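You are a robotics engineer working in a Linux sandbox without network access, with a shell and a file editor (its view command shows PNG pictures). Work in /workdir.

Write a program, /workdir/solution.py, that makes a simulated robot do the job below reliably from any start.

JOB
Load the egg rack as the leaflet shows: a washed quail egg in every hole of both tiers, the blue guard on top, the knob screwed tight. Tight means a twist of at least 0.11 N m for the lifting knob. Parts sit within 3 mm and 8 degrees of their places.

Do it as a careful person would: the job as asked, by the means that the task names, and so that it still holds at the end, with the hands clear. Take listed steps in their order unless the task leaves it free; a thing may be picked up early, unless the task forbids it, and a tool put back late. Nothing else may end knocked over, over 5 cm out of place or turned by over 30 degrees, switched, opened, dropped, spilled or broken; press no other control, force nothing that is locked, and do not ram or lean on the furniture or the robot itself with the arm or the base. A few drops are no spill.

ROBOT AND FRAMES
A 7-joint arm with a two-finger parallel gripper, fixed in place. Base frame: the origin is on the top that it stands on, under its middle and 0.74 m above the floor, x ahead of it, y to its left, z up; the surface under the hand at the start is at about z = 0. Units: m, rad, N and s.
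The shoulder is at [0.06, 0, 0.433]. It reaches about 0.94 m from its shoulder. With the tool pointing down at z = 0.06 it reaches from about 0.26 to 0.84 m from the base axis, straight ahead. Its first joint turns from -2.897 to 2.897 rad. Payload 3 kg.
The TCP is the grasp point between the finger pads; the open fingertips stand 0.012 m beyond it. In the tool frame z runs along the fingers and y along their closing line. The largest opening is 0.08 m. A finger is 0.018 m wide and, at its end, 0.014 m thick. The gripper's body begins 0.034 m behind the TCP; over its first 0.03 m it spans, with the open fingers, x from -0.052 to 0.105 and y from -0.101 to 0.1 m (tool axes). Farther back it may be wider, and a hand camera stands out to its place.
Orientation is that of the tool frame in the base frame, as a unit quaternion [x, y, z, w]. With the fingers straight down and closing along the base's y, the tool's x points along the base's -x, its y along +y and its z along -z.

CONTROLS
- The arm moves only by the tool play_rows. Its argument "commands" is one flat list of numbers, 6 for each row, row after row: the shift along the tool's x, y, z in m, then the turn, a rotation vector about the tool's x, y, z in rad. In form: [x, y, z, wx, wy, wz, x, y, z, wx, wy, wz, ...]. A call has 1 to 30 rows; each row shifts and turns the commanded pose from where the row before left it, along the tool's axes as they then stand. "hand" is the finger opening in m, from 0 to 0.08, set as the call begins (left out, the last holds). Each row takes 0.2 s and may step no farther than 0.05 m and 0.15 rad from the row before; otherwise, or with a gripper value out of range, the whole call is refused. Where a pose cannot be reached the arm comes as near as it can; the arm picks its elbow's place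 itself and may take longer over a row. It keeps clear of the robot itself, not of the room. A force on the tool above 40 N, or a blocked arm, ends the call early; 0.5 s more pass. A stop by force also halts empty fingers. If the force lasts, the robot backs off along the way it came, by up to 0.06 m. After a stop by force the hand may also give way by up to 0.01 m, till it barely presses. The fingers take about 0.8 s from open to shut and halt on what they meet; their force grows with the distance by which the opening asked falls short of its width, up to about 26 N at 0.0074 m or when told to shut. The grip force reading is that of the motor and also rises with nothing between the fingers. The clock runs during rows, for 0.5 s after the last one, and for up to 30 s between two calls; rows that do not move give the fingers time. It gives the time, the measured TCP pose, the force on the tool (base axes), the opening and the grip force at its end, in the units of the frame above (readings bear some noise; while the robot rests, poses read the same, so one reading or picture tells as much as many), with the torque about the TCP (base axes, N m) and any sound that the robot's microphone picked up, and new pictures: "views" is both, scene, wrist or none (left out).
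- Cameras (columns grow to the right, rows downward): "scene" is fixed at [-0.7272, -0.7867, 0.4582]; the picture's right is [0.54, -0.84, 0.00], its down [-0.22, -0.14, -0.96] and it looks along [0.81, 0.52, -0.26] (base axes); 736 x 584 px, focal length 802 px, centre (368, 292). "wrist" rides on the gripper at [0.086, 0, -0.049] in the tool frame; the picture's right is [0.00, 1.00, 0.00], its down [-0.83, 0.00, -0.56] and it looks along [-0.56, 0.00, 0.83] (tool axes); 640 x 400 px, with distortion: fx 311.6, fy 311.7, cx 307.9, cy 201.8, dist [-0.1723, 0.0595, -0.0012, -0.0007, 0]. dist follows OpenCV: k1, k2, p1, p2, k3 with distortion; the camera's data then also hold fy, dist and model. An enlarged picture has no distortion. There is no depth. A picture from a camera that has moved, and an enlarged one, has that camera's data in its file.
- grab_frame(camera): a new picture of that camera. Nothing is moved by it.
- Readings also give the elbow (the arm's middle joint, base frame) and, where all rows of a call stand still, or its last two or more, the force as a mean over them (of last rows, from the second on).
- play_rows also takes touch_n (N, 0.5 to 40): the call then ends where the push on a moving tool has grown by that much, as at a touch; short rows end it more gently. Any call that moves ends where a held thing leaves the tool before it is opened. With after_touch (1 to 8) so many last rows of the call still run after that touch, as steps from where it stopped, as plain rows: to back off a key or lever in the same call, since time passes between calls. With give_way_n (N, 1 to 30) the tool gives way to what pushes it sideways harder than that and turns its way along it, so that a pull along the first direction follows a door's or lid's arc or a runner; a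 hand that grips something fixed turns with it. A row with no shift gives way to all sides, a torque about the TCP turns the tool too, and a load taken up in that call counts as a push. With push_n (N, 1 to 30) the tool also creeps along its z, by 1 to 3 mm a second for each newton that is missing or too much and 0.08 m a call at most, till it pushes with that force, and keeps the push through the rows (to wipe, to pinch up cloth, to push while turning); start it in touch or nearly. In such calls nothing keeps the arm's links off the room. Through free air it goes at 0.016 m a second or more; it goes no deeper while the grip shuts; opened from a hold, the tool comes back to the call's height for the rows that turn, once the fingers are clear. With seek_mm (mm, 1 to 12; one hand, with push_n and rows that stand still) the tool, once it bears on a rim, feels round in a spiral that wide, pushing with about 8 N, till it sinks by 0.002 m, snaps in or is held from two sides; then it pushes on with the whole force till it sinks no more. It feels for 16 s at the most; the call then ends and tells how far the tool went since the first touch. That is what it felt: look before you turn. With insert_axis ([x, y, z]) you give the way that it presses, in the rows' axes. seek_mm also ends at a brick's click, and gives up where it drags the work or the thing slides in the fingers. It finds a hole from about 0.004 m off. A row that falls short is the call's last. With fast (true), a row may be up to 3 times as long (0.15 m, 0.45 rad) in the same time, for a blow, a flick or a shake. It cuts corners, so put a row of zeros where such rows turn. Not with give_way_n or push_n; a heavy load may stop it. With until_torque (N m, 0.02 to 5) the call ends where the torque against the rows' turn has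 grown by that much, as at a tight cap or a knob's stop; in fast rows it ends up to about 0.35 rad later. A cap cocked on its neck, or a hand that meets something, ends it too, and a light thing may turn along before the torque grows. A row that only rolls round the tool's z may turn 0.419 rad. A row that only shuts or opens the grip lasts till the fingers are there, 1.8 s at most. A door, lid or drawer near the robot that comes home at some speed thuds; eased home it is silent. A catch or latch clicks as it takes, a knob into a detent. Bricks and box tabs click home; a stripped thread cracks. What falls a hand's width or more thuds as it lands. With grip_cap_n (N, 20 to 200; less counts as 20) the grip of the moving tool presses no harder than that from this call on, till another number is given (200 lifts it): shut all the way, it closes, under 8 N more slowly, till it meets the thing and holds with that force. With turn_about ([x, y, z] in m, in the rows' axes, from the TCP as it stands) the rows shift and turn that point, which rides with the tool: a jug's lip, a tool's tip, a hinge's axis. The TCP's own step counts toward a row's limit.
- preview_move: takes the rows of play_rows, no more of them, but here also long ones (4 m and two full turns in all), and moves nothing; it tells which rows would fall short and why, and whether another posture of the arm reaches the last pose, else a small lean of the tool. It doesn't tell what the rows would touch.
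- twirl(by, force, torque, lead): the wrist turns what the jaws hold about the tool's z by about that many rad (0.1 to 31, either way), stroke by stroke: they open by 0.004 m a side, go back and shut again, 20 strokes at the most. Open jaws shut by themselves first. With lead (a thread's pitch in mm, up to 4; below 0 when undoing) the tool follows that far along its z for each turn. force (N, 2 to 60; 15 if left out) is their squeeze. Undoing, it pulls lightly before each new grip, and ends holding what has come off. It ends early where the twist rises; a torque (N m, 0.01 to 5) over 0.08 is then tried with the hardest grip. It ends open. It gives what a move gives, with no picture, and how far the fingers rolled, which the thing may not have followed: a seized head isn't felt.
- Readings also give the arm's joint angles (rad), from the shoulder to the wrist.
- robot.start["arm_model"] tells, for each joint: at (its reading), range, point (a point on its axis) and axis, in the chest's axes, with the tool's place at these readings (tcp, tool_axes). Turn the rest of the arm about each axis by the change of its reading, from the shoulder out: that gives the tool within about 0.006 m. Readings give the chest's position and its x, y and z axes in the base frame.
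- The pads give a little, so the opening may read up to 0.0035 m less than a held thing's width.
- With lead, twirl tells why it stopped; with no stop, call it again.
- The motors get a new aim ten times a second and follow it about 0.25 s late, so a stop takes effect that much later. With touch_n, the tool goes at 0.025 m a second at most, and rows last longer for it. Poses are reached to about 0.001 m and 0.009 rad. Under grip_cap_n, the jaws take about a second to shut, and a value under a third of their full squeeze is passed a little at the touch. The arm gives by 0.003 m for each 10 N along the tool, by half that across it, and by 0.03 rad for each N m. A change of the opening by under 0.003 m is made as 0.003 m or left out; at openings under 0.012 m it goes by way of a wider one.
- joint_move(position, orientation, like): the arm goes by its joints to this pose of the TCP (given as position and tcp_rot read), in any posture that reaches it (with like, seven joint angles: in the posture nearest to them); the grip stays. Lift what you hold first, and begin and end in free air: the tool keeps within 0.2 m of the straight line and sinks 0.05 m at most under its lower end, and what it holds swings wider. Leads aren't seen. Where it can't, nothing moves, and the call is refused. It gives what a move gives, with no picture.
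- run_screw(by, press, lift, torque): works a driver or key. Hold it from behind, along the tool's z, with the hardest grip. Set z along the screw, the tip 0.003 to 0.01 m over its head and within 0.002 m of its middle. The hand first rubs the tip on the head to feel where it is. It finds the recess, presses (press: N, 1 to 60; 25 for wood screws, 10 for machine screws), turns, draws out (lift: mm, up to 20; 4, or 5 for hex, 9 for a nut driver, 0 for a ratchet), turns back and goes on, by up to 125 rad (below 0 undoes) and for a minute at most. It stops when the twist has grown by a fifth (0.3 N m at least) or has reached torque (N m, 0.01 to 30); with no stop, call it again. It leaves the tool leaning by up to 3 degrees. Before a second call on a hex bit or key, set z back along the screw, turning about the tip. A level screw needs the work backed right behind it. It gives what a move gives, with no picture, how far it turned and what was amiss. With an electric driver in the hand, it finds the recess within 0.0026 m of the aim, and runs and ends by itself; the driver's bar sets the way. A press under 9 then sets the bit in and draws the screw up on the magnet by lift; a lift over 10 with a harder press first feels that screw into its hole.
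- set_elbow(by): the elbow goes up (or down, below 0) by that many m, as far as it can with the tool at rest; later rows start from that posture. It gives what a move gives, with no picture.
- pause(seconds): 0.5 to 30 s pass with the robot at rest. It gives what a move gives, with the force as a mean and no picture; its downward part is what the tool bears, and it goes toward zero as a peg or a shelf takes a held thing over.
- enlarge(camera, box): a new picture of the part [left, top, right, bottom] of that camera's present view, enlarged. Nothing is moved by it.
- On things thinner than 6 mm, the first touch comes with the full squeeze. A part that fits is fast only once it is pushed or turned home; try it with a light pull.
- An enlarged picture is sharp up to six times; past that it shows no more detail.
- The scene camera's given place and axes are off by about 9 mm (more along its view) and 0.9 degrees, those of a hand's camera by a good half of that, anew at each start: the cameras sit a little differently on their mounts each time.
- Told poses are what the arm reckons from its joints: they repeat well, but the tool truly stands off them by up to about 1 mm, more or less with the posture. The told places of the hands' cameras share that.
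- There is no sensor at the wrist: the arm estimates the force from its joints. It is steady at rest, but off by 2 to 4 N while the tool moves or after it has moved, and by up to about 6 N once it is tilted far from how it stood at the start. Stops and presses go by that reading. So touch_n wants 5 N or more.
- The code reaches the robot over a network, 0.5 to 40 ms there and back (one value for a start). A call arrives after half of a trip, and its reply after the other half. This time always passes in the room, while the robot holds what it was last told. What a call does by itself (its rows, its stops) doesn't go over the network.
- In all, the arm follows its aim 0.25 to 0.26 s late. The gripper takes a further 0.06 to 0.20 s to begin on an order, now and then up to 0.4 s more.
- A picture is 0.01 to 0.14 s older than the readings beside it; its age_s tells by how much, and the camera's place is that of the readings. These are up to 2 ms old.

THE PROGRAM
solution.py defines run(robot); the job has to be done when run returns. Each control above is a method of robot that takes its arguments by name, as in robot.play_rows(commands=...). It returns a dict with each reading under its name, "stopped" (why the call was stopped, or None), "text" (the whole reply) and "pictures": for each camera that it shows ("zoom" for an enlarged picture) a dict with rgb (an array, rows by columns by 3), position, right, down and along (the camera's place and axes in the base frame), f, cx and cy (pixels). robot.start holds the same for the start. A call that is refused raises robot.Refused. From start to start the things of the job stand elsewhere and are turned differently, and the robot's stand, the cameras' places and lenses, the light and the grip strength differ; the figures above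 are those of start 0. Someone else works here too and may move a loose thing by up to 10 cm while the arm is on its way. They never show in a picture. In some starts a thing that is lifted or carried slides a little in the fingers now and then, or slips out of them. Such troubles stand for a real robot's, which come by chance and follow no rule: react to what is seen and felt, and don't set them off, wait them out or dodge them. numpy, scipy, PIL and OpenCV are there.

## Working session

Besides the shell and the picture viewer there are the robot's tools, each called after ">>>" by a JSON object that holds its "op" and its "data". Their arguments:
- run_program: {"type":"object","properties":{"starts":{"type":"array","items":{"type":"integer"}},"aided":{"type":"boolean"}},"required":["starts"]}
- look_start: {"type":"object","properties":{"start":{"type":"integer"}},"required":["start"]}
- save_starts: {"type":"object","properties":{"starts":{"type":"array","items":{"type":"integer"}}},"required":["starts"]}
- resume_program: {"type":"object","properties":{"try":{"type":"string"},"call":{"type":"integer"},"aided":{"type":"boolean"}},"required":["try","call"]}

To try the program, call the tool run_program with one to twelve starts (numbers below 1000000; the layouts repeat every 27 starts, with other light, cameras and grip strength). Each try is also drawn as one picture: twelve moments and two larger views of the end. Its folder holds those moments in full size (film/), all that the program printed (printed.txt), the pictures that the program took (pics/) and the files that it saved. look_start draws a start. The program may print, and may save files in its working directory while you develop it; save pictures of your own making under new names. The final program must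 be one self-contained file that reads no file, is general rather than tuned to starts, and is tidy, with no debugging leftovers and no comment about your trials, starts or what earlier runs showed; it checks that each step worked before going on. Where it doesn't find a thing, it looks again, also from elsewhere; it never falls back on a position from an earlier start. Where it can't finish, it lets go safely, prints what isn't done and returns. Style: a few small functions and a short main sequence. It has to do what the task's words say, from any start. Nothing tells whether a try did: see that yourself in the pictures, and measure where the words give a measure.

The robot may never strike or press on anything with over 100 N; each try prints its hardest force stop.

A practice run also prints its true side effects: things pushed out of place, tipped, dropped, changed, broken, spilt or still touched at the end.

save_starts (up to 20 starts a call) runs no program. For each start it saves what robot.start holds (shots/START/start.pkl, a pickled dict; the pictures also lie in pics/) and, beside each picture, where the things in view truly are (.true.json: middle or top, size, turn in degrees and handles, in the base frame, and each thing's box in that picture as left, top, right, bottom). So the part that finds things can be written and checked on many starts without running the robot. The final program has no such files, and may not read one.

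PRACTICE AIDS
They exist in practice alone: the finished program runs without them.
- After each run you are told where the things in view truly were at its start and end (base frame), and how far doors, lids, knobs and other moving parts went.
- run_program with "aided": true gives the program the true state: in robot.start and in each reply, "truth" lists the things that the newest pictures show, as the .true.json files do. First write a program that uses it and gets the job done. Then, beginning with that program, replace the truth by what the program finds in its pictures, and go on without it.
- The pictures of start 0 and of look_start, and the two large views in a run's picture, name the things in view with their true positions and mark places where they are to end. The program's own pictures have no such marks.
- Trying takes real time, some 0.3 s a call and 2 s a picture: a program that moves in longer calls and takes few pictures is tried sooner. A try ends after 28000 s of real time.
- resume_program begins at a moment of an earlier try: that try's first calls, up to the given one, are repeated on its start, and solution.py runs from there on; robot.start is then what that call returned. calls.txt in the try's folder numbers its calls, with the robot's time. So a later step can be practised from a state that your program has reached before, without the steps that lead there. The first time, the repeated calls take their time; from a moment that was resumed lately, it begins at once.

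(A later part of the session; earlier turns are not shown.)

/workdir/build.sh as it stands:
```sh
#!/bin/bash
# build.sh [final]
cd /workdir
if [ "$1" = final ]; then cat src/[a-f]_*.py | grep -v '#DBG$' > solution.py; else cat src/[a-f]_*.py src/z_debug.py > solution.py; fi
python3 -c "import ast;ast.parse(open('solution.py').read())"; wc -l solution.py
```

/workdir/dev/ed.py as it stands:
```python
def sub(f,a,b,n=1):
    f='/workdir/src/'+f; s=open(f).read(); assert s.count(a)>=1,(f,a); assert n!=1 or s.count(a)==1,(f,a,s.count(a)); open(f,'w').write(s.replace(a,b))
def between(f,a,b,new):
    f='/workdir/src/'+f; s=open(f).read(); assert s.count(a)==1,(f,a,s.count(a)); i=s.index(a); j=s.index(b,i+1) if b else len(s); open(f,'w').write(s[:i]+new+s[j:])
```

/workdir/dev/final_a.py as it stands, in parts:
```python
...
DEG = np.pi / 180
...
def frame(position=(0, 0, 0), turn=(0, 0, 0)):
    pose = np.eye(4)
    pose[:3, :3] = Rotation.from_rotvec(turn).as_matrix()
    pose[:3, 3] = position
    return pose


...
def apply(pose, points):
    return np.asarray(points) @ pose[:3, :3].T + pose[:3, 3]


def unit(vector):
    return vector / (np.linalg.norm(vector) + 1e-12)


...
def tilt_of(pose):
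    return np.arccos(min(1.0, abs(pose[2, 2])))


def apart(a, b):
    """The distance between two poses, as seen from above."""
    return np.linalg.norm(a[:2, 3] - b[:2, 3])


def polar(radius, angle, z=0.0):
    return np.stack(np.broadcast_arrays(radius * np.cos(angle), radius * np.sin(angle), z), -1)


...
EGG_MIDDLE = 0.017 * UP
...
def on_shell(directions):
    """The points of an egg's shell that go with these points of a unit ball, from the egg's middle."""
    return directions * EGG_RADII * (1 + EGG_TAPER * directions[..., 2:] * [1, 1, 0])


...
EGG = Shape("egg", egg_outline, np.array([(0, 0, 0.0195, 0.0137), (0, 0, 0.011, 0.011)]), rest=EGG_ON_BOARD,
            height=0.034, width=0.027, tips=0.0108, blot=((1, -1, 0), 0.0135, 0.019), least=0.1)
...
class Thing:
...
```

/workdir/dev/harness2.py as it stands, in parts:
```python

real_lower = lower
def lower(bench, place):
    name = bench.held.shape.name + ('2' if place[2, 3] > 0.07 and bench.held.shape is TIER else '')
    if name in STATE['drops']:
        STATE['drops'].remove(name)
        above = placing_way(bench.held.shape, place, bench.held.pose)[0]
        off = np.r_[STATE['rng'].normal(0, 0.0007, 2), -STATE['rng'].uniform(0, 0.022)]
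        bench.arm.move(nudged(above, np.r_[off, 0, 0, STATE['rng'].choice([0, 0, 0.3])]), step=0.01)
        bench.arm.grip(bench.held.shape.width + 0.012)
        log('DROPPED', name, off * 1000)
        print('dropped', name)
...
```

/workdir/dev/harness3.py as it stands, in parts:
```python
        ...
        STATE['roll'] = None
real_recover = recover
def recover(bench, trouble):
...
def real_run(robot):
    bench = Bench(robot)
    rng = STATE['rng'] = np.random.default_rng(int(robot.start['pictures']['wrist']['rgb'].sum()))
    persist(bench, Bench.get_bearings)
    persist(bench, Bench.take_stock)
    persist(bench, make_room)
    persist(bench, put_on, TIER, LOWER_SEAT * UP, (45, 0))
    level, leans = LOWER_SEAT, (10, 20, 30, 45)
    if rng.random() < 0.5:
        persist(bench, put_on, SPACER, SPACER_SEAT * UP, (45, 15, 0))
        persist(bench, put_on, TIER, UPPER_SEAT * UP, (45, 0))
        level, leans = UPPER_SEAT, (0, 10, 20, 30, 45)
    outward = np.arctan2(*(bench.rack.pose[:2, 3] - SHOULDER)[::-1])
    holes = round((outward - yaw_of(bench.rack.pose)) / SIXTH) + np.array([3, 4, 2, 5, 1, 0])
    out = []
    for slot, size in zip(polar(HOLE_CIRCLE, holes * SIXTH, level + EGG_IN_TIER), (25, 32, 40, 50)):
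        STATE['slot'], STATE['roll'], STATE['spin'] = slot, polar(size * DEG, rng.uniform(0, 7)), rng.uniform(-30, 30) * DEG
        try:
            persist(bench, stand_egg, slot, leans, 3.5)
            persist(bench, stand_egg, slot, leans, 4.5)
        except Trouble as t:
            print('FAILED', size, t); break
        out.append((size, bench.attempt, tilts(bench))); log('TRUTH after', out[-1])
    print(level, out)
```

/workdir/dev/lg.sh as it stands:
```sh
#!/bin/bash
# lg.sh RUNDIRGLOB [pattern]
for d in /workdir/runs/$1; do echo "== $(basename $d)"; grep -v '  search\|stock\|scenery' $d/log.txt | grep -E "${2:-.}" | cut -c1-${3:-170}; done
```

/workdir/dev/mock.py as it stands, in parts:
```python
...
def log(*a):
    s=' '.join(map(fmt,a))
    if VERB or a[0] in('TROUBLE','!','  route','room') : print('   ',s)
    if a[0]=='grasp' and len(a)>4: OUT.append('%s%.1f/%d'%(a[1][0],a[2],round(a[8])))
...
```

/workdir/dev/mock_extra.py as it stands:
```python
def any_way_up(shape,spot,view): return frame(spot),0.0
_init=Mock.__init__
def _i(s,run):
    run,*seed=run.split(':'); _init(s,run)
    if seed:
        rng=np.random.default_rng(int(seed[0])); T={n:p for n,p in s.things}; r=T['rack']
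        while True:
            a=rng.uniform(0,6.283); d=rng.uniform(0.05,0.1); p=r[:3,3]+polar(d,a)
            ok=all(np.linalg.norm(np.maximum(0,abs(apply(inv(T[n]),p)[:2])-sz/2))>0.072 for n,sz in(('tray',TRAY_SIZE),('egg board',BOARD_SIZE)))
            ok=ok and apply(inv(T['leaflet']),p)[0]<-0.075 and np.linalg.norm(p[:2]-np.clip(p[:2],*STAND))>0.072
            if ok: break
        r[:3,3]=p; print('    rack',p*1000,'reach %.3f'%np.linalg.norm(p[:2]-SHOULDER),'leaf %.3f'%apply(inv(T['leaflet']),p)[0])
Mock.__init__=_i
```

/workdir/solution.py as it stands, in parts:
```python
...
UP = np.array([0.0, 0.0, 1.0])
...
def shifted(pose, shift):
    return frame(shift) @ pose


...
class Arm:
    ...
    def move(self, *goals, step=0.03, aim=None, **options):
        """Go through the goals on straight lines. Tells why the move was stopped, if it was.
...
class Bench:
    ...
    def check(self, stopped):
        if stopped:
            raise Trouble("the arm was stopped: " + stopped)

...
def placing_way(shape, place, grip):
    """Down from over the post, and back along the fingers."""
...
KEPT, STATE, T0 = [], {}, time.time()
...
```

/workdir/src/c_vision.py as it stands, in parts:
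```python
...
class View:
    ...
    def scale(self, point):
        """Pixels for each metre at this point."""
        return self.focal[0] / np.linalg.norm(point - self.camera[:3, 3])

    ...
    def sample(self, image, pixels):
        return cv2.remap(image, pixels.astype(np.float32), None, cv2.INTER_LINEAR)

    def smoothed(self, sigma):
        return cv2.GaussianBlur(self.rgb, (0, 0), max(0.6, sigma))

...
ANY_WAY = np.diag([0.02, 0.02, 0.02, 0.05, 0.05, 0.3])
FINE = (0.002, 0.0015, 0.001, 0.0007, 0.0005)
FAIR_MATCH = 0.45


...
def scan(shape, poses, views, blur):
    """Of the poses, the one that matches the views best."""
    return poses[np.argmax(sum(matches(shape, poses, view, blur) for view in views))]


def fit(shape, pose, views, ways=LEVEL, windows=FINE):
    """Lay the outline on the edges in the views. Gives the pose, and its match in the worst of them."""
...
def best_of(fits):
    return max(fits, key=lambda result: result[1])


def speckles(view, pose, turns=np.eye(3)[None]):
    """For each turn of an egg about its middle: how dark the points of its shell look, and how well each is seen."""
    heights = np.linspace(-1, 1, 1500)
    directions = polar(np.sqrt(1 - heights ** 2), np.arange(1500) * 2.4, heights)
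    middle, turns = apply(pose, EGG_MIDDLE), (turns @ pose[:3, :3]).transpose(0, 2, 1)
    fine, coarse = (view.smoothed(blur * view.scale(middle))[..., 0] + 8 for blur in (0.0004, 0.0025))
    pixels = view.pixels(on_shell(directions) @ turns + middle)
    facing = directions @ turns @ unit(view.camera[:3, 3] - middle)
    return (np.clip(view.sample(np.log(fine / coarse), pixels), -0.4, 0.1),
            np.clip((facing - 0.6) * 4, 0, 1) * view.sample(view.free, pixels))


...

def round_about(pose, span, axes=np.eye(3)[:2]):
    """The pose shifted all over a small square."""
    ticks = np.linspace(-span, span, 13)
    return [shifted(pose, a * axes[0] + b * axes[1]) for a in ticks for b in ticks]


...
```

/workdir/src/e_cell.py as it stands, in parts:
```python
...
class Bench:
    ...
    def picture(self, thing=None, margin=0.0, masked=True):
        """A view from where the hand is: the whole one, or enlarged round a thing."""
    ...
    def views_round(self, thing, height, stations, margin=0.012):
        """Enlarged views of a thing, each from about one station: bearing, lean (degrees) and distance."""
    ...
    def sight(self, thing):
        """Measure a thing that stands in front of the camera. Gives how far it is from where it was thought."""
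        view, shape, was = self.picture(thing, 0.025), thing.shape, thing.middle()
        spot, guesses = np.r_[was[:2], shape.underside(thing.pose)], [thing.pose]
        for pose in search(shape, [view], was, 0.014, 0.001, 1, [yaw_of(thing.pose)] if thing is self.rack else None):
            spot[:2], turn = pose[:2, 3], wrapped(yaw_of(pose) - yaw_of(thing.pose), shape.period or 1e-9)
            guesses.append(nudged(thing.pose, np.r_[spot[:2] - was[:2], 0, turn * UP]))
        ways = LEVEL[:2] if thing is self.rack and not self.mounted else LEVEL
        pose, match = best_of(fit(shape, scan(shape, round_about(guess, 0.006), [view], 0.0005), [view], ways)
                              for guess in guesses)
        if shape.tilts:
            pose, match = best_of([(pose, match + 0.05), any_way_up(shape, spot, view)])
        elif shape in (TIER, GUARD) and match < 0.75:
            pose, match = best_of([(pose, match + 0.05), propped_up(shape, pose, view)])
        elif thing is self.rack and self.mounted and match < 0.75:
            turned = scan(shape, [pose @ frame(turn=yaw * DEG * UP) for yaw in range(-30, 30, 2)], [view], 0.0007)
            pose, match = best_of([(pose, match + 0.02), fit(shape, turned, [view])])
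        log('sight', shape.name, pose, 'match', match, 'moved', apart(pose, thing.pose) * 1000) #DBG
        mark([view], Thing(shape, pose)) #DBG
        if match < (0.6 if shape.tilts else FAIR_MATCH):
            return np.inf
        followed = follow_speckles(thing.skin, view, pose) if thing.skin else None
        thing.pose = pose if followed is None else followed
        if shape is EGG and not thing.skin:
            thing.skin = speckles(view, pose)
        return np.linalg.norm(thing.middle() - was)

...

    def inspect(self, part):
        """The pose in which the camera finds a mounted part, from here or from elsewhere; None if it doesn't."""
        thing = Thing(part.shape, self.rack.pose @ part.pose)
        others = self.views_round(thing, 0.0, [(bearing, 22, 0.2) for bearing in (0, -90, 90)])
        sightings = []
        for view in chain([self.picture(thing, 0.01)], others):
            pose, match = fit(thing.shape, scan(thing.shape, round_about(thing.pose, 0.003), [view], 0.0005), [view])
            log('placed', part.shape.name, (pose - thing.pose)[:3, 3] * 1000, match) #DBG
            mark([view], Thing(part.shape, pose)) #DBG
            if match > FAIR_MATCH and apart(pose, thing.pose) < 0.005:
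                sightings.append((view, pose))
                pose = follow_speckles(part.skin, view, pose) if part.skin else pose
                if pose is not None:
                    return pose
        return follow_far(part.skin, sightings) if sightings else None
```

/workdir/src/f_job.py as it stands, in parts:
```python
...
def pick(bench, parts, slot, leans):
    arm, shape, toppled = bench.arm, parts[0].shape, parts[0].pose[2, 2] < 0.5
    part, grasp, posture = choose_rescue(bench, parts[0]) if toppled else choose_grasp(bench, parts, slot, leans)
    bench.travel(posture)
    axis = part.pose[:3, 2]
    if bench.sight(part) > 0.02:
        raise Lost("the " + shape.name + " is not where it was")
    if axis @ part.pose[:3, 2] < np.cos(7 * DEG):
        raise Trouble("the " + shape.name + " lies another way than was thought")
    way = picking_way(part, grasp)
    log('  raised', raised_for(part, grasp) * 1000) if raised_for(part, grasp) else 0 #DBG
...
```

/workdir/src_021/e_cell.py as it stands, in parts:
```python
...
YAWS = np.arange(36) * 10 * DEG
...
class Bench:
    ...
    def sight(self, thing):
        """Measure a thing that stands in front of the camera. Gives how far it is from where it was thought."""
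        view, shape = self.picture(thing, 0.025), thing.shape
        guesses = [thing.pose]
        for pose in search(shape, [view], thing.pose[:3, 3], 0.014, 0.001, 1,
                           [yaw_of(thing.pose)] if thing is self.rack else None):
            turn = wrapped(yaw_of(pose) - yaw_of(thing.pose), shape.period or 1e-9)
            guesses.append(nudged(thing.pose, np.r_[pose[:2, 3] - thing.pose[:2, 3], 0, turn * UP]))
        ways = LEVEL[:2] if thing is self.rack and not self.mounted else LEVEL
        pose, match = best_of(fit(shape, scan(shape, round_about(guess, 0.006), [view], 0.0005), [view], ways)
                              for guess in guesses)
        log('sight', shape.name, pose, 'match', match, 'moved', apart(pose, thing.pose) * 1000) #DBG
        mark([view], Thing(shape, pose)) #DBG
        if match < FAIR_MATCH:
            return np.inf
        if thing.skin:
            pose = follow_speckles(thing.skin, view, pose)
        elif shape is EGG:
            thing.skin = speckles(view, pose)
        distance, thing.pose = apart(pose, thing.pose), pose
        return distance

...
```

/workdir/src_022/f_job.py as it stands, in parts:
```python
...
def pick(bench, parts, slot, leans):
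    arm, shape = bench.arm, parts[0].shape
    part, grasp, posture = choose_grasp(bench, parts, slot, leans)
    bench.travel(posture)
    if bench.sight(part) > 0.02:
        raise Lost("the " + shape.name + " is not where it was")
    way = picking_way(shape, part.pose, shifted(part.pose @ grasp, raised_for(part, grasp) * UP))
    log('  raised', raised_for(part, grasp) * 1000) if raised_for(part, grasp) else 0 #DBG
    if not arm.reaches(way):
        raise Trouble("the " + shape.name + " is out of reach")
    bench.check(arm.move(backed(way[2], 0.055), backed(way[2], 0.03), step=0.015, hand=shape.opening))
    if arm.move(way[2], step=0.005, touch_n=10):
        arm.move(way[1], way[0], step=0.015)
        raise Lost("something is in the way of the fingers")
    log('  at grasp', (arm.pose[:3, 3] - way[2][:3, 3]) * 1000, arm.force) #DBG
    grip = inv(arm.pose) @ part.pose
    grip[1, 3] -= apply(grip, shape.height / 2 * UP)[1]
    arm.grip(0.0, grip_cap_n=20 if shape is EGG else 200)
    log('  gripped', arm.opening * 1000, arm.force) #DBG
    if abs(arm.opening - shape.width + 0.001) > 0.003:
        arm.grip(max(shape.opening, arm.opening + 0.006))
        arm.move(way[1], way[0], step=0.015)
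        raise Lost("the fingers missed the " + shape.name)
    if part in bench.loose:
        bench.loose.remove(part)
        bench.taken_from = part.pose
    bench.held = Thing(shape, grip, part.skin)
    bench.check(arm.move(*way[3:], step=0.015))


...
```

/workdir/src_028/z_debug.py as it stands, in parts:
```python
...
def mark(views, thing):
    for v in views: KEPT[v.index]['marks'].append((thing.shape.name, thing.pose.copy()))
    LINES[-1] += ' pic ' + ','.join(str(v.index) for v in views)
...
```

```bash
cd /workdir && python3 - <<'EOF'
exec(open('/workdir/dev/ed.py').read())
between('c_vision.py', 'def speckles(', 'def round_about(', '''def speckles(view, pose, directions, turns=np.zeros((1, 3))):
    """For each turn of an egg about its middle: how dark the points of its shell look, and how well each is seen."""
    middle, turns = apply(pose, EGG_MIDDLE), (Rotation.from_rotvec(turns).as_matrix() @ pose[:3, :3]).transpose(0, 2, 1)
    fine, coarse = (view.smoothed(blur * view.scale(middle))[..., 0] + 8 for blur in (0.0004, 0.0025))
    pixels = view.pixels(on_shell(directions) @ turns + middle)
    facing = directions @ turns @ unit(view.camera[:3, 3] - middle)
    return (np.clip(view.sample(np.log(fine / coarse), pixels), -0.4, 0.1),
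            np.clip((facing - 0.6) * 4, 0, 1) * view.sample(view.free, pixels))


def skin_of(view, pose):
    """The points of an egg's shell that a view shows, with their speckles."""
    heights = np.linspace(-1, 1, 1500)
    directions = polar(np.sqrt(1 - heights ** 2), np.arange(1500) * 2.4, heights)
    (dark,), (weight,) = speckles(view, pose, directions)
    return directions[weight > 0], dark[weight > 0], weight[weight > 0]


def agreement(skin, view, pose, turns):
    """For each turn of an egg, how well its speckles agree with those seen before: 1 at best."""
    dark, weight = speckles(view, pose, skin[0], turns)
    weight = weight * skin[2] + 1e-9
    a, b = (x - np.sum(x * weight, 1, keepdims=True) / weight.sum(1, keepdims=True) for x in (dark, skin[1]))
    scores = np.sum(a * b * weight, 1) / np.sqrt(np.sum(a * a * weight, 1) * np.sum(b * b * weight, 1) + 1e-9)
    return scores * np.minimum(1, weight.sum(1) / 100)


def rolled(pose, turn):
    middle = apply(pose, EGG_MIDDLE)
    return frame(middle, turn) @ frame(-middle) @ pose


def follow_speckles(skin, view, pose, most=28):
    """An egg's pose, turned (by about `most` degrees at most) till its speckles agree; and how well they do."""
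    for step, count in ((4, most // 4), (2, 3), (1, 3), (0.5, 3), (0.5, 3)):
        turns = np.array(list(product(np.arange(-count, count + 1) * step * DEG, repeat=3)))
        scores = agreement(skin, view, pose, turns)
        pose = fit(EGG, rolled(pose, turns[scores.argmax()]), [view], windows=FINE[1 if step > 2 else 2:])[0]
    log('  speckles', scores.max(), pose) #DBG
    return pose, scores.max()


def rolled_egg(skin, views, pose):
    """The pose of an egg that may have rolled far: by its outline in the views, and finer by its speckles."""
    pose = fit(EGG, pose, views, ANY_WAY[:3])[0]
    pose, match = best_of(fit(EGG, rolled(pose, polar(tilt * DEG, yaw)), views, ANY_WAY * [1, 1, 1, 6, 6, 1])
                          for tilt, yaw in product((15, 45, 75), YAWS[::4]))
    spins = np.arange(0, 360, 5)[:, None] * DEG * pose[:3, 2]
    pose = rolled(pose, spins[np.argmax(sum(agreement(skin, view, pose, spins) for view in views))])
    log('  far', match, len(views), pose) #DBG
    followed, score = best_of(follow_speckles(skin, view, pose, 8) for view in views)
    return None if match < 0.6 else followed if score > 0.6 else pose


''')
sub('c_vision.py', 'FAIR_MATCH = 0.45\n', 'FAIR_MATCH, SAME_SPECKLES = 0.45, 0.7\n')
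sub('e_cell.py', '''        followed = follow_speckles(thing.skin, view, pose) if thing.skin else None
        thing.pose = pose if followed is None else followed
        if shape is EGG and not thing.skin:
            thing.skin = speckles(view, pose)
''', '''        if thing.skin:
            pose = best_of([(pose, SAME_SPECKLES), follow_speckles(thing.skin, view, pose)])[0]
        elif shape is EGG:
            thing.skin = skin_of(view, pose)
        thing.pose = pose
''')
between('e_cell.py', '    def inspect(self', None, '''    def inspect(self, part):
        """The pose in which the camera finds a mounted part, from here or from elsewhere; None if it doesn't."""
        thing, views = Thing(part.shape, self.rack.pose @ part.pose), []
        others = self.views_round(thing, 0.0, [(0, 22, 0.2), (-90, 15, 0.2), (90, 15, 0.2)])
        for view in chain([self.picture(thing, 0.01)], others):
            pose, match = fit(thing.shape, scan(thing.shape, round_about(thing.pose, 0.003), [view], 0.0005), [view])
            log('placed', part.shape.name, (pose - thing.pose)[:3, 3] * 1000, match) #DBG
            mark([view], Thing(part.shape, pose)) #DBG
            if match > FAIR_MATCH and apart(pose, thing.pose) < 0.005:
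                pose, score = follow_speckles(part.skin, view, pose) if part.skin else (pose, 1.0)
                if score > SAME_SPECKLES and tilt_of(pose) < 12 * DEG:
                    return pose
                views.append(view)
        return rolled_egg(part.skin, views, thing.pose) if len(views) > 1 else None
''')
sub('f_job.py', '''    arm, shape, toppled = bench.arm, parts[0].shape, parts[0].pose[2, 2] < 0.5
''', '''    arm, shape = bench.arm, parts[0].shape
    toppled = shape.tilts and parts[0].pose[2, 2] < 0.5
''')
EOF
tail -c 200 src/e_cell.py | cat -A | tail -3; head -3 src/f_job.py; cat dev/mock.py | head -60
```

```text
                    return pose$
                views.append(view)$
        return rolled_egg(part.skin, views, thing.pose) if len(views) > 1 else None$
# ---------------------------------------------------------------- handling

KNOB_TWIST = 0.25           # N m; well over what counts as tight, as the reading is rough
# mock.py RUN... : control flow and planning on a kinematic robot, vision stubbed by the run's logged stock
exec(open('/workdir/dev/off.py').read())
import re,os
VERB=os.environ.get('V')
def log(*a):
    s=' '.join(map(fmt,a))
    if VERB or a[0] in('TROUBLE','!','  route','room') : print('   ',s)
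    if a[0]=='grasp' and len(a)>4: OUT.append('%s%.1f/%d'%(a[1][0],a[2],round(a[8])))
def keep(*a): pass
class Mock:
    class Refused(Exception): pass
    def __init__(s,run):
        s.start=load(run)['start']; s.m=Arm(Fake(s.start)); s.q=s.m.joints; s.w=0.08; s.held=None; s.calls=0; s.things=[]; seen={}
        for l in open(f'/workdir/runs/{run}/log.txt'):
            g=re.match(r' *(\d+) +(scenery|stock|search) ([a-z ]+?) (?:[\d.]+ )?\((\S+) (\S+) (\S+) y(\S+)',l)
            if not g: continue
            p=upright((float(g[4])/1e3,float(g[5])/1e3),float(g[6])/1e3,float(g[7])*DEG)
            if g[2]=='scenery' or g[3]=='rack' and 'rack' not in seen: seen[g[3]]=p
            if g[2]=='stock' and len(s.things)<17: s.things.append([g[3],p])
        s.things+=[[k,v] for k,v in seen.items()]
    def tool(s): return s.m.forward(s.q[None])[0][0]
    def reply(s,stopped=None,text=''):
        s.calls+=1; T=s.tool(); pic=s.start['pictures']['wrist']
        if s.held: s.held[0][1]=T@s.held[1]
        return {'position':T[:3,3],'tcp_rot':Rotation.from_matrix(T[:3,:3]).as_quat(),'joint angles':s.q,'grip_width':s.w,'wrist_force':[0,0,0],'ft_torque':[0,0,getattr(s,'tq',0)],'stopped':stopped,'text':text,'pictures':{'wrist':pic,'zoom':pic}}
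    def follow(s,commands):
        T,q,ok=s.tool(),s.q,True
        for r in np.reshape(commands,(-1,6)):
            T=T@frame(r[:3],r[3:]); j,a=s.m.inverse(T[None],q[None],7,0.2); q=j[0]; ok=ok and a[0]
        return q,ok
    def play_rows(s,commands,hand=None,**k):
        if hand==0:
            near=[t for t in s.things if t[0] in('egg','tier','guard','spacer','knob') and np.linalg.norm(apply(t[1],SH[t[0]].height*.7*UP)-s.tool()[:3,3])<0.02]
            near=near or [t for t in s.things if t[0]=='rack' and np.linalg.norm(apply(t[1],0.055*UP)-s.tool()[:3,3])<0.02]
            s.w=(0.01 if near[0][0]=='rack' else SH[near[0][0]].width-0.001) if near else 0
            if near: s.held=(near[0],inv(s.tool())@near[0][1])
        elif hand is not None:
            if s.held and s.held[0][0]=='knob' and s.held[0][1][2,3]>0.1: s.held[0][1][2,3]=max(0.122,s.held[0][1][2,3])
            s.w=hand; s.held=None; s.tq=0
        if s.held and s.held[0][0]=='knob' and k=={} and hand is None and 0.11<s.held[0][1][2,3]<0.13:
            s.turned=getattr(s,'turned',0)+np.reshape(commands,(-1,6))[:,5].sum(); s.tq=0.5*(s.turned>37.6)
        s.q,ok=s.follow(commands)
        if not ok: log('!','row falls short')
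        if s.held and s.held[0][0]!='egg' and k.get('touch_n')==8 and min(abs((s.tool()@s.held[1])[2,3]+0.0045-z) for z in(.024,.057,.073,.106,.1273))<0.001:
            s.q=s.m.inverse(shifted(s.tool(),0.0043*UP)[None],s.q[None],8,0)[0][0]
        return s.reply('the torque grew' if 'until_torque' in k else None)
    def preview_move(s,commands): return s.reply(text='' if s.follow(commands)[1] else 'would fall short')
    def joint_move(s,position,orientation,like): s.q=np.array(like); return s.reply()
    def pause(s,**k): return s.reply()
    enlarge=grab_frame=pause
    def twirl(s,**k):
        s.q=s.m.inverse(upright(s.tool()[:2,3],0.142,0)[None]@frame(-s.tool()[:3,3])@s.tool(),s.q[None],8,0)[0][0]; s.w=0.042; s.reply(); s.held=None
        return dict(s.reply(stopped='the torque asked for',text=''),**{'fingers rolled':36})
def search(shape,views,middle,span,cell,count=1,yaws=None,taken=()):
    out=[p.copy() for n,p in R.things if n==shape.name and abs(p[:2,3]-middle[:2]).max()<=span and abs(p[2,3]-shape.rest)<0.006 and all(np.linalg.norm(p[:2,3]-xy)>r for xy,r in taken)]
    return sorted(out,key=lambda p:np.linalg.norm(p[:2,3]-middle[:2]))[:count]
def fit(shape,pose,views,ways=None,windows=None): return pose,1.0
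def scan(shape,poses,views,blur): return poses[1 if shape is KNOB and len(poses)<20 else len(poses)//2]
def follow_speckles(skin,view,pose): return pose
def speckles(*a): return (1,)
```

```bash
cd /workdir && sed -i 's/^def follow_speckles(skin,view,pose): return pose/def follow_speckles(skin,view,pose): return pose,1.0/; s/^def speckles(\*a)/def skin_of(*a)/' dev/mock.py && python3 - <<'EOF'
s = open('/workdir/dev/harness3.py').read()
s = s.replace("real_recover = recover", '''real_lower = lower
def lower(bench, place):
    if bench.held.shape is not EGG or STATE.get('roll') is None:
        return real_lower(bench, place)
    arm = bench.arm
    above, _, seat, *_ = placing_way(EGG, place, bench.held.pose)
    bench.check(arm.move(above, step=0.01) or arm.move(shifted(seat, 0.008 * UP), step=0.015))
    arm.move(shifted(seat, 0.0007 * UP), step=0.004, touch_n=6)
    log('  lowered egg', (arm.pose[:3, 3] - seat[:3, 3]) * 1000)
real_recover = recover''').replace("(25, 32, 40, 50)", "(25, 35, 45, 60)")
open('/workdir/dev/harness3.py', 'w').write(s)
EOF
./build.sh && timeout 300 python3 dev/mock.py 021_start29 | tail -2; cat dev/harness3.py >> solution.py
```

```text
1733 solution.py
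The rack is loaded and its knob is tight.
021_start29 calls 685 22s t0.8/45 e1.4/10 e1.4/20 e1.0/10 e0.9/10 e0.9/10 e1.5/10 s2.1/15 t0.5/45 e1.9/10 e1.9/20 e1.5/20 e1.5/10 e1.3/10 e2.4/20 g1.1/0 k0.8/0
```

>>> {"op": "run_program", "data": {"starts": [210,212,213,214,215,216], "aided": true}}

```text
start 210: the program ran to its end; ended at 667 s after 543 calls; force stops 0; side effects: none; picture: runs/054_start210/film.png
truly, at the start (base frame, m): egg rack foot middle [0.327, 0.331, 0.067], turned 162.0 degrees; egg tier middle [0.256, 0.127, 0.027], turned -90.0 degrees; washed quail egg middle [0.214, 0.642, 0.03], turned -91.0 degrees; washed quail egg middle [0.213, 0.59, 0.03], turned -1.0 degrees; washed quail egg middle [0.212, 0.538, 0.03], turned 89.0 degrees; washed quail egg middle [0.211, 0.486, 0.03], turned 179.0 degrees; washed quail egg middle [0.266, 0.641, 0.03], turned -91.0 degrees; washed quail egg middle [0.265, 0.589, 0.03], turned -1.0 degrees; egg tier middle [0.256, -0.033, 0.027], turned -90.0 degrees; washed quail egg middle [0.264, 0.537, 0.03], turned 89.0 degrees; washed quail egg middle [0.263, 0.485, 0.03], turned 179.0 degrees; washed quail egg middle [0.318, 0.64, 0.03], turned -91.0 degrees; washed quail egg middle [0.317, 0.588, 0.03], turned -1.0 degrees; washed quail egg middle [0.316, 0.536, 0.03], turned 89.0 degrees; washed quail egg middle [0.315, 0.484, 0.03], turned 179.0 degrees; orange spacer middle [0.413, -0.012, 0.018], turned 109.0 degrees
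truly, at the end (base frame, m): egg rack foot middle [0.327, 0.331, 0.067], turned 162.0 degrees; egg tier middle [0.327, 0.331, 0.041], turned -27.0 degrees; washed quail egg middle [0.214, 0.642, 0.03], turned -92.0 degrees; washed quail egg middle [0.213, 0.59, 0.03], turned -2.0 degrees; washed quail egg middle [0.328, 0.288, 0.038], turned 18.0 degrees; washed quail egg middle [0.288, 0.307, 0.036], turned 44.0 degrees; washed quail egg middle [0.266, 0.641, 0.03], turned -92.0 degrees; washed quail egg middle [0.265, 0.589, 0.03], turned -2.0 degrees; egg tier middle [0.256, -0.033, 0.027], turned -90.0 degrees; washed quail egg middle [0.264, 0.538, 0.03], turned 88.0 degrees; washed quail egg middle [0.263, 0.485, 0.03], turned 179.0 degrees; washed quail egg middle [0.318, 0.64, 0.03], turned -92.0 degrees; washed quail egg middle [0.317, 0.588, 0.03], turned -2.0 degrees; washed quail egg middle [0.316, 0.537, 0.03], turned 88.0 degrees; washed quail egg middle [0.315, 0.484, 0.03], turned 179.0 degrees; orange spacer middle [0.413, -0.012, 0.018], turned 109.0 degrees
FAILED 35 there is no clear way to take the egg
0.024 [(25, 0, [3])]
mounted 3 real 444 s, cpu 93 s

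start 212: the program ran to its end; ended at 597 s after 508 calls; force stops 0; side effects: none; picture: runs/054_start212/film.png
truly, at the start (base frame, m): egg rack foot middle [0.457, -0.075, 0.067], turned 24.0 degrees; egg tier middle [0.568, -0.251, 0.027], turned -47.0 degrees; washed quail egg middle [0.202, 0.1, 0.03], turned -45.0 degrees; washed quail egg middle [0.239, 0.064, 0.03], turned 45.0 degrees; washed quail egg middle [0.276, 0.027, 0.03], turned 135.0 degrees; washed quail egg middle [0.312, -0.01, 0.03], turned -135.0 degrees; washed quail egg middle [0.239, 0.137, 0.03], turned -45.0 degrees; washed quail egg middle [0.276, 0.101, 0.03], turned 45.0 degrees; egg tier middle [0.677, -0.369, 0.027], turned -47.0 degrees; washed quail egg middle [0.312, 0.064, 0.03], turned 135.0 degrees; washed quail egg middle [0.349, 0.027, 0.03], turned -135.0 degrees; washed quail egg middle [0.276, 0.174, 0.03], turned -45.0 degrees; washed quail egg middle [0.313, 0.137, 0.03], turned 45.0 degrees; washed quail egg middle [0.349, 0.1, 0.03], turned 135.0 degrees; washed quail egg middle [0.386, 0.064, 0.03], turned -135.0 degrees; orange spacer middle [0.764, -0.22, 0.018], turned 69.0 degrees
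truly, at the end (base frame, m): egg rack foot middle [0.457, -0.075, 0.067], turned 24.0 degrees; egg tier middle [0.457, -0.075, 0.041], turned 33.0 degrees; washed quail egg middle [0.202, 0.1, 0.03], turned -46.0 degrees; washed quail egg middle [0.239, 0.063, 0.03], turned 44.0 degrees; washed quail egg middle [0.276, 0.026, 0.03], turned 135.0 degrees; washed quail egg middle [0.312, -0.011, 0.03], turned -136.0 degrees; washed quail egg middle [0.239, 0.136, 0.03], turned -46.0 degrees; washed quail egg middle [0.276, 0.1, 0.03], turned 44.0 degrees; egg tier middle [0.677, -0.369, 0.027], turned -47.0 degrees; washed quail egg middle [0.42, -0.098, 0.037], turned 8.0 degrees; washed quail egg middle [0.349, 0.026, 0.03], turned -136.0 degrees; washed quail egg middle [0.276, 0.173, 0.03], turned -46.0 degrees; washed quail egg middle [0.313, 0.137, 0.03], turned 44.0 degrees; washed quail egg middle [0.349, 0.1, 0.03], turned 134.0 degrees; washed quail egg middle [0.417, -0.054, 0.036], turned -103.0 degrees; orange spacer middle [0.764, -0.22, 0.018], turned 69.0 degrees
FAILED 35 there is no clear way to take the egg
0.024 [(25, 0, [0])]
mounted 3 real 407 s, cpu 91 s

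start 213: the program ran to its end; ended at 751 s after 636 calls; force stops 0; side effects: none; picture: runs/054_start213/film.png
truly, at the start (base frame, m): egg rack foot middle [0.302, 0.219, 0.067], turned 96.0 degrees; egg tier middle [0.246, 0.03, 0.027], turned -87.0 degrees; washed quail egg middle [0.214, 0.528, 0.03], turned -90.0 degrees; washed quail egg middle [0.214, 0.476, 0.03], turned 0.0 degrees; washed quail egg middle [0.214, 0.424, 0.03], turned 90.0 degrees; washed quail egg middle [0.214, 0.372, 0.03], turned 180.0 degrees; washed quail egg middle [0.266, 0.528, 0.03], turned -90.0 degrees; washed quail egg middle [0.266, 0.476, 0.03], turned 0.0 degrees; egg tier middle [0.255, -0.13, 0.027], turned -87.0 degrees; washed quail egg middle [0.266, 0.424, 0.03], turned 90.0 degrees; washed quail egg middle [0.266, 0.372, 0.03], turned 180.0 degrees; washed quail egg middle [0.318, 0.528, 0.03], turned -90.0 degrees; washed quail egg middle [0.318, 0.476, 0.03], turned 0.0 degrees; washed quail egg middle [0.318, 0.424, 0.03], turned 90.0 degrees; washed quail egg middle [0.318, 0.372, 0.03], turned 180.0 degrees; orange spacer middle [0.371, -0.148, 0.018], turned 180.0 degrees
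truly, at the end (base frame, m): egg rack foot middle [0.302, 0.219, 0.067], turned 96.0 degrees; egg tier middle [0.302, 0.219, 0.09], turned -76.0 degrees; washed quail egg middle [0.257, 0.231, 0.085], turned -101.0 degrees; washed quail egg middle [0.346, 0.205, 0.085], turned -11.0 degrees; washed quail egg middle [0.213, 0.423, 0.032], turned 81.0 degrees; washed quail egg middle [0.214, 0.372, 0.03], turned 179.0 degrees; washed quail egg middle [0.312, 0.174, 0.085], turned 37.0 degrees; washed quail egg middle [0.268, 0.187, 0.084], turned -124.0 degrees; egg tier middle [0.302, 0.218, 0.041], turned -25.0 degrees; washed quail egg middle [0.266, 0.424, 0.03], turned 89.0 degrees; washed quail egg middle [0.266, 0.372, 0.03], turned 179.0 degrees; washed quail egg middle [0.319, 0.527, 0.03], turned -92.0 degrees; washed quail egg middle [0.319, 0.476, 0.03], turned -1.0 degrees; washed quail egg middle [0.318, 0.424, 0.03], turned 89.0 degrees; washed quail egg middle [0.318, 0.372, 0.03], turned 179.0 degrees; blue egg guard middle [0.381, 0.038, 0.018], turned -87.0 degrees
0.073 [(25, 0, [1]), (35, 0, [1]), (45, 0, [1]), (60, 0, [3])]
mounted 7 real 514 s, cpu 76 s

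start 214: the program ran to its end; ended at 665 s after 550 calls; force stops 0; side effects: none; picture: runs/054_start214/film.png
truly, at the start (base frame, m): egg rack foot middle [0.36, 0.131, 0.067], turned 104.0 degrees; egg tier middle [0.231, -0.066, 0.027], turned -90.0 degrees; washed quail egg middle [0.218, 0.428, 0.03], turned -92.0 degrees; washed quail egg middle [0.217, 0.377, 0.03], turned -2.0 degrees; washed quail egg middle [0.215, 0.325, 0.03], turned 88.0 degrees; washed quail egg middle [0.214, 0.273, 0.03], turned 178.0 degrees; washed quail egg middle [0.27, 0.427, 0.03], turned -92.0 degrees; washed quail egg middle [0.269, 0.375, 0.03], turned -2.0 degrees; egg tier middle [0.231, -0.226, 0.027], turned -90.0 degrees; washed quail egg middle [0.267, 0.323, 0.03], turned 88.0 degrees; washed quail egg middle [0.266, 0.271, 0.03], turned 178.0 degrees; washed quail egg middle [0.322, 0.426, 0.03], turned -92.0 degrees; washed quail egg middle [0.321, 0.374, 0.03], turned -2.0 degrees; washed quail egg middle [0.319, 0.322, 0.03], turned 88.0 degrees; washed quail egg middle [0.318, 0.27, 0.03], turned 178.0 degrees; orange spacer middle [0.351, -0.289, 0.018], turned 140.0 degrees
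truly, at the end (base frame, m): egg rack foot middle [0.349, 0.153, 0.067], turned 104.0 degrees; egg tier middle [0.349, 0.153, 0.09], turned 39.0 degrees; washed quail egg middle [0.356, 0.107, 0.085], turned 160.0 degrees; washed quail egg middle [0.306, 0.169, 0.084], turned 30.0 degrees; washed quail egg middle [0.215, 0.325, 0.03], turned 88.0 degrees; washed quail egg middle [0.214, 0.273, 0.03], turned 176.0 degrees; washed quail egg middle [0.313, 0.124, 0.085], turned 20.0 degrees; washed quail egg middle [0.392, 0.137, 0.084], turned -61.0 degrees; egg tier middle [0.349, 0.153, 0.041], turned 43.0 degrees; washed quail egg middle [0.267, 0.324, 0.03], turned 88.0 degrees; washed quail egg middle [0.266, 0.272, 0.03], turned 177.0 degrees; washed quail egg middle [0.322, 0.426, 0.03], turned -93.0 degrees; washed quail egg middle [0.321, 0.374, 0.03], turned -2.0 degrees; washed quail egg middle [0.319, 0.322, 0.03], turned 88.0 degrees; washed quail egg middle [0.318, 0.27, 0.03], turned 178.0 degrees; orange spacer middle [0.349, 0.153, 0.065], turned -102.0 degrees
0.073 [(25, 0, [3]), (35, 0, [2]), (45, 0, [0]), (60, 0, [2])]
mounted 7 real 471 s, cpu 69 s

start 215: the program ran to its end; ended at 629 s after 517 calls; force stops 0; side effects: none; picture: runs/054_start215/film.png
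truly, at the start (base frame, m): egg rack foot middle [0.389, 0.128, 0.067], turned -77.0 degrees; egg tier middle [0.253, -0.057, 0.027], turned -88.0 degrees; washed quail egg middle [0.215, 0.429, 0.03], turned -92.0 degrees; washed quail egg middle [0.214, 0.377, 0.03], turned -2.0 degrees; washed quail egg middle [0.213, 0.325, 0.03], turned 89.0 degrees; washed quail egg middle [0.212, 0.273, 0.03], turned 178.0 degrees; washed quail egg middle [0.267, 0.428, 0.03], turned -92.0 degrees; washed quail egg middle [0.266, 0.376, 0.03], turned -2.0 degrees; egg tier middle [0.257, -0.217, 0.027], turned -88.0 degrees; washed quail egg middle [0.265, 0.324, 0.03], turned 88.0 degrees; washed quail egg middle [0.264, 0.272, 0.03], turned 179.0 degrees; washed quail egg middle [0.319, 0.427, 0.03], turned -92.0 degrees; washed quail egg middle [0.318, 0.375, 0.03], turned -2.0 degrees; washed quail egg middle [0.317, 0.323, 0.03], turned 88.0 degrees; washed quail egg middle [0.316, 0.271, 0.03], turned 179.0 degrees; orange spacer middle [0.378, -0.162, 0.018], turned 1.0 degrees
truly, at the end (base frame, m): egg rack foot middle [0.389, 0.128, 0.067], turned -77.0 degrees; egg tier middle [0.253, -0.057, 0.027], turned -88.0 degrees; washed quail egg middle [0.346, 0.142, 0.036], turned -3.0 degrees; washed quail egg middle [0.399, 0.083, 0.036], turned -95.0 degrees; washed quail egg middle [0.214, 0.325, 0.03], turned 87.0 degrees; washed quail egg middle [0.212, 0.273, 0.03], turned 177.0 degrees; washed quail egg middle [0.268, 0.428, 0.03], turned 45.0 degrees; washed quail egg middle [0.355, 0.097, 0.036], turned -142.0 degrees; egg tier middle [0.39, 0.128, 0.041], turned 42.0 degrees; washed quail egg middle [0.433, 0.114, 0.036], turned 56.0 degrees; washed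 quail egg middle [0.264, 0.272, 0.03], turned 177.0 degrees; washed quail egg middle [0.32, 0.426, 0.03], turned -93.0 degrees; washed quail egg middle [0.319, 0.374, 0.03], turned -3.0 degrees; washed quail egg middle [0.318, 0.322, 0.03], turned 87.0 degrees; washed quail egg middle [0.316, 0.27, 0.03], turned 177.0 degrees; orange spacer middle [0.378, -0.162, 0.018], turned 1.0 degrees
0.024 [(25, 0, [1]), (35, 0, [0]), (45, 0, [0]), (60, 0, [2])]
mounted 5 real 421 s, cpu 64 s

start 216: the program ran to its end; ended at 711 s after 590 calls; force stops 0; side effects: none; picture: runs/054_start216/film.png
truly, at the start (base frame, m): egg rack foot middle [0.339, -0.101, 0.067], turned -126.0 degrees; egg tier middle [0.151, -0.176, 0.027], turned -137.0 degrees; washed quail egg middle [0.489, 0.186, 0.03], turned -135.0 degrees; washed quail egg middle [0.453, 0.15, 0.03], turned -45.0 degrees; washed quail egg middle [0.416, 0.113, 0.03], turned 45.0 degrees; washed quail egg middle [0.379, 0.076, 0.03], turned 135.0 degrees; washed quail egg middle [0.526, 0.15, 0.03], turned -135.0 degrees; washed quail egg middle [0.489, 0.113, 0.03], turned -45.0 degrees; egg tier middle [0.034, -0.286, 0.027], turned -137.0 degrees; washed quail egg middle [0.453, 0.076, 0.03], turned 45.0 degrees; washed quail egg middle [0.416, 0.04, 0.03], turned 135.0 degrees; washed quail egg middle [0.563, 0.113, 0.03], turned -135.0 degrees; washed quail egg middle [0.526, 0.076, 0.03], turned -45.0 degrees; washed quail egg middle [0.489, 0.04, 0.03], turned 45.0 degrees; washed quail egg middle [0.452, 0.003, 0.03], turned 135.0 degrees; orange spacer middle [0.188, -0.359, 0.018], turned 49.0 degrees
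truly, at the end (base frame, m): egg rack foot middle [0.373, -0.101, 0.067], turned -126.0 degrees; egg tier middle [0.151, -0.176, 0.027], turned -137.0 degrees; washed quail egg middle [0.351, -0.061, 0.036], turned -129.0 degrees; washed quail egg middle [0.453, 0.151, 0.03], turned -46.0 degrees; washed quail egg middle [0.416, 0.114, 0.03], turned 44.0 degrees; washed quail egg middle [0.396, -0.141, 0.036], turned -14.0 degrees; washed quail egg middle [0.526, 0.15, 0.03], turned -136.0 degrees; washed quail egg middle [0.49, 0.114, 0.03], turned -46.0 degrees; egg tier middle [0.373, -0.101, 0.041], turned 0.0 degrees; washed quail egg middle [0.351, -0.141, 0.036], turned -37.0 degrees; washed quail egg middle [0.327, -0.101, 0.036], turned -14.0 degrees; washed quail egg middle [0.563, 0.114, 0.03], turned -136.0 degrees; washed quail egg middle [0.527, 0.077, 0.03], turned -46.0 degrees; washed quail egg middle [0.49, 0.04, 0.03], turned 44.0 degrees; washed quail egg middle [0.453, 0.004, 0.03], turned 133.0 degrees; orange spacer middle [0.188, -0.359, 0.018], turned 49.0 degrees
0.024 [(25, 0, [4]), (35, 0, [2]), (45, 0, [1]), (60, 0, [4])]
mounted 5 real 474 s, cpu 81 s
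```

```bash
cd /workdir && cat > dev/lgroll.sh <<'EOF'
dev/lg.sh "$1" 'ROLLED| far |TRUTH|TROUBLE' 110 | sed -e 's/TRUTH before take out/T/' -e 's/TRUTH after/DONE/' -e 's/the egg stood askew/askew/' -e 's/ROLLED \(.*\) size \([0-9]*\)\.[0-9]* spin \([-0-9]*\).*/ROLLED \2 spin \3/' -e 's/thought ([^y]*y[^ ]* /~/' -e 's/ ([^y]*y[^ ]* t/ t/' -e 's/TROUBLE \(there is \|the \)/!/' | grep -v 'TROUBLE askew' | awk '/^==|ROLLED/{printf "\n"} {printf "%s | ", $0}'
EOF
bash dev/lgroll.sh '054_*'
```

```text
== 054_start210 | 
129 ROLLED 25 spin -1 | 144   far 0.83 4 t26.2) | 145 T [24] ~t23.3) | 175 T [5] ~t6.0) | 216 DONE (25, 0, [3]) | 
238 ROLLED 35 spin -21 | 255   far 0.44 3 t23.4) | 284   far 0.76 4 t45.0) | 285 T [42] ~t38.3) | 296 !fingers missed the egg | 341   far 0.78 4 t50.8) | 342 T [49] ~t50.8) | 352 !fingers missed the egg | 371   far 0.79 4 t57.6) | 372 T [52] ~t57.6) | 372 !no clear way to take the egg | 391   far 0.80 4 t55.4) | 392 T [52] ~t51.3) | 392 !no clear way to take the egg | 410   far 0.77 4 t59.6) | 411 T [52] ~t59.6) | 411 !no clear way to take the egg | 432   far 0.81 4 t55.2) | 433 T [52] ~t55.2) | 433 !no clear way to take the egg | 448   far 0.76 4 t56.5) | 449 T [52] ~t56.5) | 460 !fingers missed the egg | 480   far 0.76 4 t49.5) | 481 T [48] ~t45.7) | 491 !fingers missed the egg | 508   far 0.77 4 t52.3) | 509 T [49] ~t46.6) | 520 !fingers missed the egg | 539   far 0.79 4 t62.3) | 540 T [59] ~t62.3) | 540 !no clear way to take the egg | 
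== 054_start212 | 
116 ROLLED 25 spin 7 | 163   far 0.82 4 t25.7) | 164 T [24] ~t22.6) | 195 T [7] ~t8.3) | 230 DONE (25, 0, [0]) | 
253 ROLLED 35 spin -22 | 270   far 0.39 4 t61.9) | 299   far 0.83 4 t36.0) | 300 T [33] ~t33.7) | 300 !no clear way to take the egg | 325   far 0.84 4 t35.7) | 326 T [33] ~t33.6) | 326 !no clear way to take the egg | 349   far 0.81 4 t34.2) | 350 T [33] ~t33.6) | 350 !no clear way to take the egg | 373   far 0.84 4 t36.6) | 374 T [33] ~t32.3) | 374 !no clear way to take the egg | 397   far 0.82 4 t35.5) | 398 T [33] ~t33.9) | 398 !no clear way to take the egg | 422   far 0.82 4 t37.7) | 423 T [33] ~t33.5) | 423 !no clear way to take the egg | 445   far 0.79 4 t31.2) | 446 T [33] ~t33.5) | 446 !no clear way to take the egg | 466   far 0.81 4 t36.3) | 467 T [33] ~t33.2) | 467 !no clear way to take the egg | 484   far 0.83 4 t35.7) | 485 T [33] ~t33.7) | 485 !no clear way to take the egg | 504   far 0.84 4 t35.5) | 505 T [33] ~t33.1) | 505 !no clear way to take the egg | 
== 054_start213 | 
180 ROLLED 25 spin -11 | 198 T [34] ~t6.1) | 244   far 0.75 4 t53.4) | 245 T [50] ~t53.4) | 256 !fingers missed the egg | 294 T [56] ~t11.9) | 356 DONE (25, 0, [1]) | 
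378 ROLLED 35 spin 6 | 395   far 0.52 4 t14.4) | 424   far 0.77 4 t37.7) | 425 T [35] ~t34.8) | 461 DONE (35, 0, [1]) | 
483 ROLLED 45 spin 23 | 500   far 0.78 4 t52.0) | 501 T [46] ~t46.3) | 534 DONE (45, 0, [1]) | 
556 ROLLED 60 spin -10 | 573   far 0.64 4 t48.1) | 574 T [65] ~t48.1) | 603 T [12] ~t10.9) | 636 DONE (60, 0, [3]) | 
== 054_start214 | 
192 ROLLED 25 spin 14 | 204   far 0.77 2 t23.1) | 205 T [26] ~t25.0) | 242 DONE (25, 0, [3]) | 
264 ROLLED 35 spin 26 | 276   far 0.73 4 t24.6) | 277 T [23] ~t22.4) | 309 DONE (35, 0, [2]) | 
336 ROLLED 45 spin 23 | 358   far 0.75 4 t44.6) | 359 T [48] ~t46.1) | 387 T [8] ~t7.1) | 420 DONE (45, 0, [0]) | 420 !no clear way to take the egg | 441 !no clear way to put the egg on | 
458 ROLLED 51 spin -13 | 470   far 0.78 4 t57.1) | 471 T [55] ~t54.6) | 517 T [6] ~t5.6) | 550 DONE (60, 0, [2]) | 
== 054_start215 |  93 !no clear way to take the egg | 
129 ROLLED 23 spin 26 | 148   far 0.71 4 t22.2) | 149 T [19] ~t19.2) | 189 DONE (25, 0, [1]) | 
212 ROLLED 35 spin 8 | 230   far 0.77 4 t31.5) | 231 T [30] ~t30.6) | 266 DONE (35, 0, [0]) | 266 !no clear way to take the egg | 279 !no clear way to take the egg | 
314 ROLLED 38 spin 18 | 332   far 0.82 4 t31.5) | 333 T [30] ~t29.2) | 384 DONE (45, 0, [0]) | 384 !no clear way to take the egg | 397 !no clear way to take the egg | 410 !no clear way to take the egg | 422 !no clear way to take the egg | 
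460 ROLLED 44 spin 9 | 479   far 0.80 4 t46.5) | 480 T [44] ~t43.9) | 517 DONE (60, 0, [2]) | 
== 054_start216 | 118 !no clear way to take the egg | 
153 ROLLED 23 spin 11 | 160 T [8] ~t8.8) | 195 DONE (25, 0, [4]) | 
218 ROLLED 35 spin -3 | 234   far 0.33 2 t78.2) | 261   far 0.83 4 t43.0) | 262 T [40] ~t43.0) | 295 DONE (35, 0, [2]) | 
320 ROLLED 45 spin 25 | 335   far 0.55 4 t75.6) | 360   far 0.80 4 t50.4) | 361 T [47] ~t46.2) | 361 !no clear way to take the egg | 389   far 0.73 4 t46.5) | 390 T [47] ~t47.6) | 390 !no clear way to take the egg | 408   far 0.77 4 t49.2) | 409 T [47] ~t46.8) | 409 !no clear way to take the egg | 435   far 0.69 4 t40.6) | 436 T [39] ~t38.4) | 470 DONE (45, 0, [1]) | 480 !no clear way to take the egg | 493 !no clear way to take the egg | 506 !no clear way to take the egg | 
541 ROLLED 48 spin -4 | 554   far 0.79 4 t56.8) | 555 T [52] ~t52.6) | 590 DONE (60, 0, [4]) | 
```

```bash
cd /workdir && grep -E '^(180|18[0-9]|19[0-8]|28[0-9]|29[0-4]) ' runs/054_start213/log.txt | grep -E 'ROLLED|speckles|placed|TRUTH|post|far' | cut -c1-120; echo; grep -E '^(28[4-9]|29[0-6]) ' runs/054_start210/log.txt | cut -c1-150 | grep -v search;  grep -E '^(25[3-9]|26[0-9]|270) ' runs/054_start212/log.txt | cut -c1-150 | grep -v search
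```

```text
180 ROLLED [-20.19 14.75 0.00] size 25.00 spin -11.58 (260.3 187.7 70.3 y177.4 t25.0)
182 placed egg [1.48 3.34 0.00] 0.58 pic 33
182   speckles 0.85 (257.8 186.2 71.1 y175.3 t35.3)
187 placed egg [2.23 4.02 0.00] 0.62 pic 34
187   speckles 0.66 (266.1 204.0 69.4 y156.7 t23.5)
192 placed egg [1.14 2.63 0.00] 0.67 pic 35
192   speckles 0.66 (263.6 201.7 69.3 y174.9 t22.2)
197 placed egg [1.66 1.29 0.00] 0.59 pic 36
197   speckles 0.71 (264.3 195.3 68.1 y150.0 t6.1)
198 TRUTH before take out [34] thought (264.3 195.3 68.1 y150.0 t6.1)
288 post (301.6 219.4 0.0 y-16.9 t0.0) 0.71 pic 52,53,54
290 placed egg [3.31 3.54 0.00] 0.58 pic 55
290   speckles 0.56 (267.1 194.2 68.5 y157.9 t14.2)
293 placed egg [2.97 3.46 0.00] 0.71 pic 56
293   speckles 0.78 (267.2 192.8 68.4 y153.1 t11.9)
294 TRUTH before take out [56] thought (267.2 192.8 68.4 y153.1 t11.9)

284 placed egg [1.09 2.29 0.00] 0.56 pic 54
284   speckles 0.54 (344.1 282.1 21.1 y-75.6 t28.8)
284   far 0.76 4 (333.5 279.0 25.7 y-79.4 t45.0)
284   speckles 0.56 (334.0 280.6 24.4 y-87.1 t38.9)
284   speckles 0.33 (333.9 281.8 23.9 y-94.5 t35.6)
284   speckles 0.61 (334.0 280.5 24.3 y-87.5 t38.3)
284   speckles 0.52 (334.0 280.4 24.4 y-87.1 t38.9)
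285 TRUTH before take out [42] thought (334.0 280.5 24.3 y-87.5 t38.3)
285 grasp egg 3.32 1.27 (334.0 280.5 24.3 y-87.5 t38.3) yaw 20.00 lean 30.00 [0.76 0.49 -0.10 2.27 0.44 0.86 1.72] offset 0
290 sight egg (334.6 281.2 24.3 y-87.5 t38.3) match 0.82 moved 0.90 pic 55
290   speckles 0.86 (334.5 280.8 24.5 y-83.8 t39.4)
290   raised 11.74
293   at grasp [-0.78 -0.50 -0.00] [2.10 2.20 4.50]
294   gripped 0.00 [1.00 2.40 15.90]
296 TROUBLE the fingers missed the egg
253 ROLLED [-9.23 33.76 0.00] size 35.00 spin -22.83 (408.7 -98.6 23.3 y-124.5 t35.0)
255 placed egg [4.42 -1.06 0.00] 0.53 pic 51
255   speckles 0.50 (428.2 -101.0 20.5 y-141.2 t24.5)
260 placed egg [1.97 -1.49 0.00] 0.65 pic 52
260   speckles 0.51 (414.7 -102.1 20.1 y164.2 t21.0)
265 placed egg [3.54 -1.26 0.00] 0.73 pic 53
265   speckles 0.94 (412.7 -104.6 21.9 y-117.4 t33.8)
270 placed egg [3.18 -1.84 0.00] 0.74 pic 54
270   speckles 0.72 (414.3 -102.3 20.4 y170.7 t23.4)
270   far 0.39 4 (402.5 -94.8 27.4 y-68.2 t61.9)
270   speckles 0.50 (406.6 -90.6 24.5 y-80.1 t50.4)
270   speckles 0.07 (403.9 -94.3 25.7 y-64.7 t55.3)
270   speckles 0.39 (403.9 -99.8 24.9 y-41.5 t52.0)
270   speckles 0.31 (407.6 -99.1 23.4 y-37.3 t45.3)
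```

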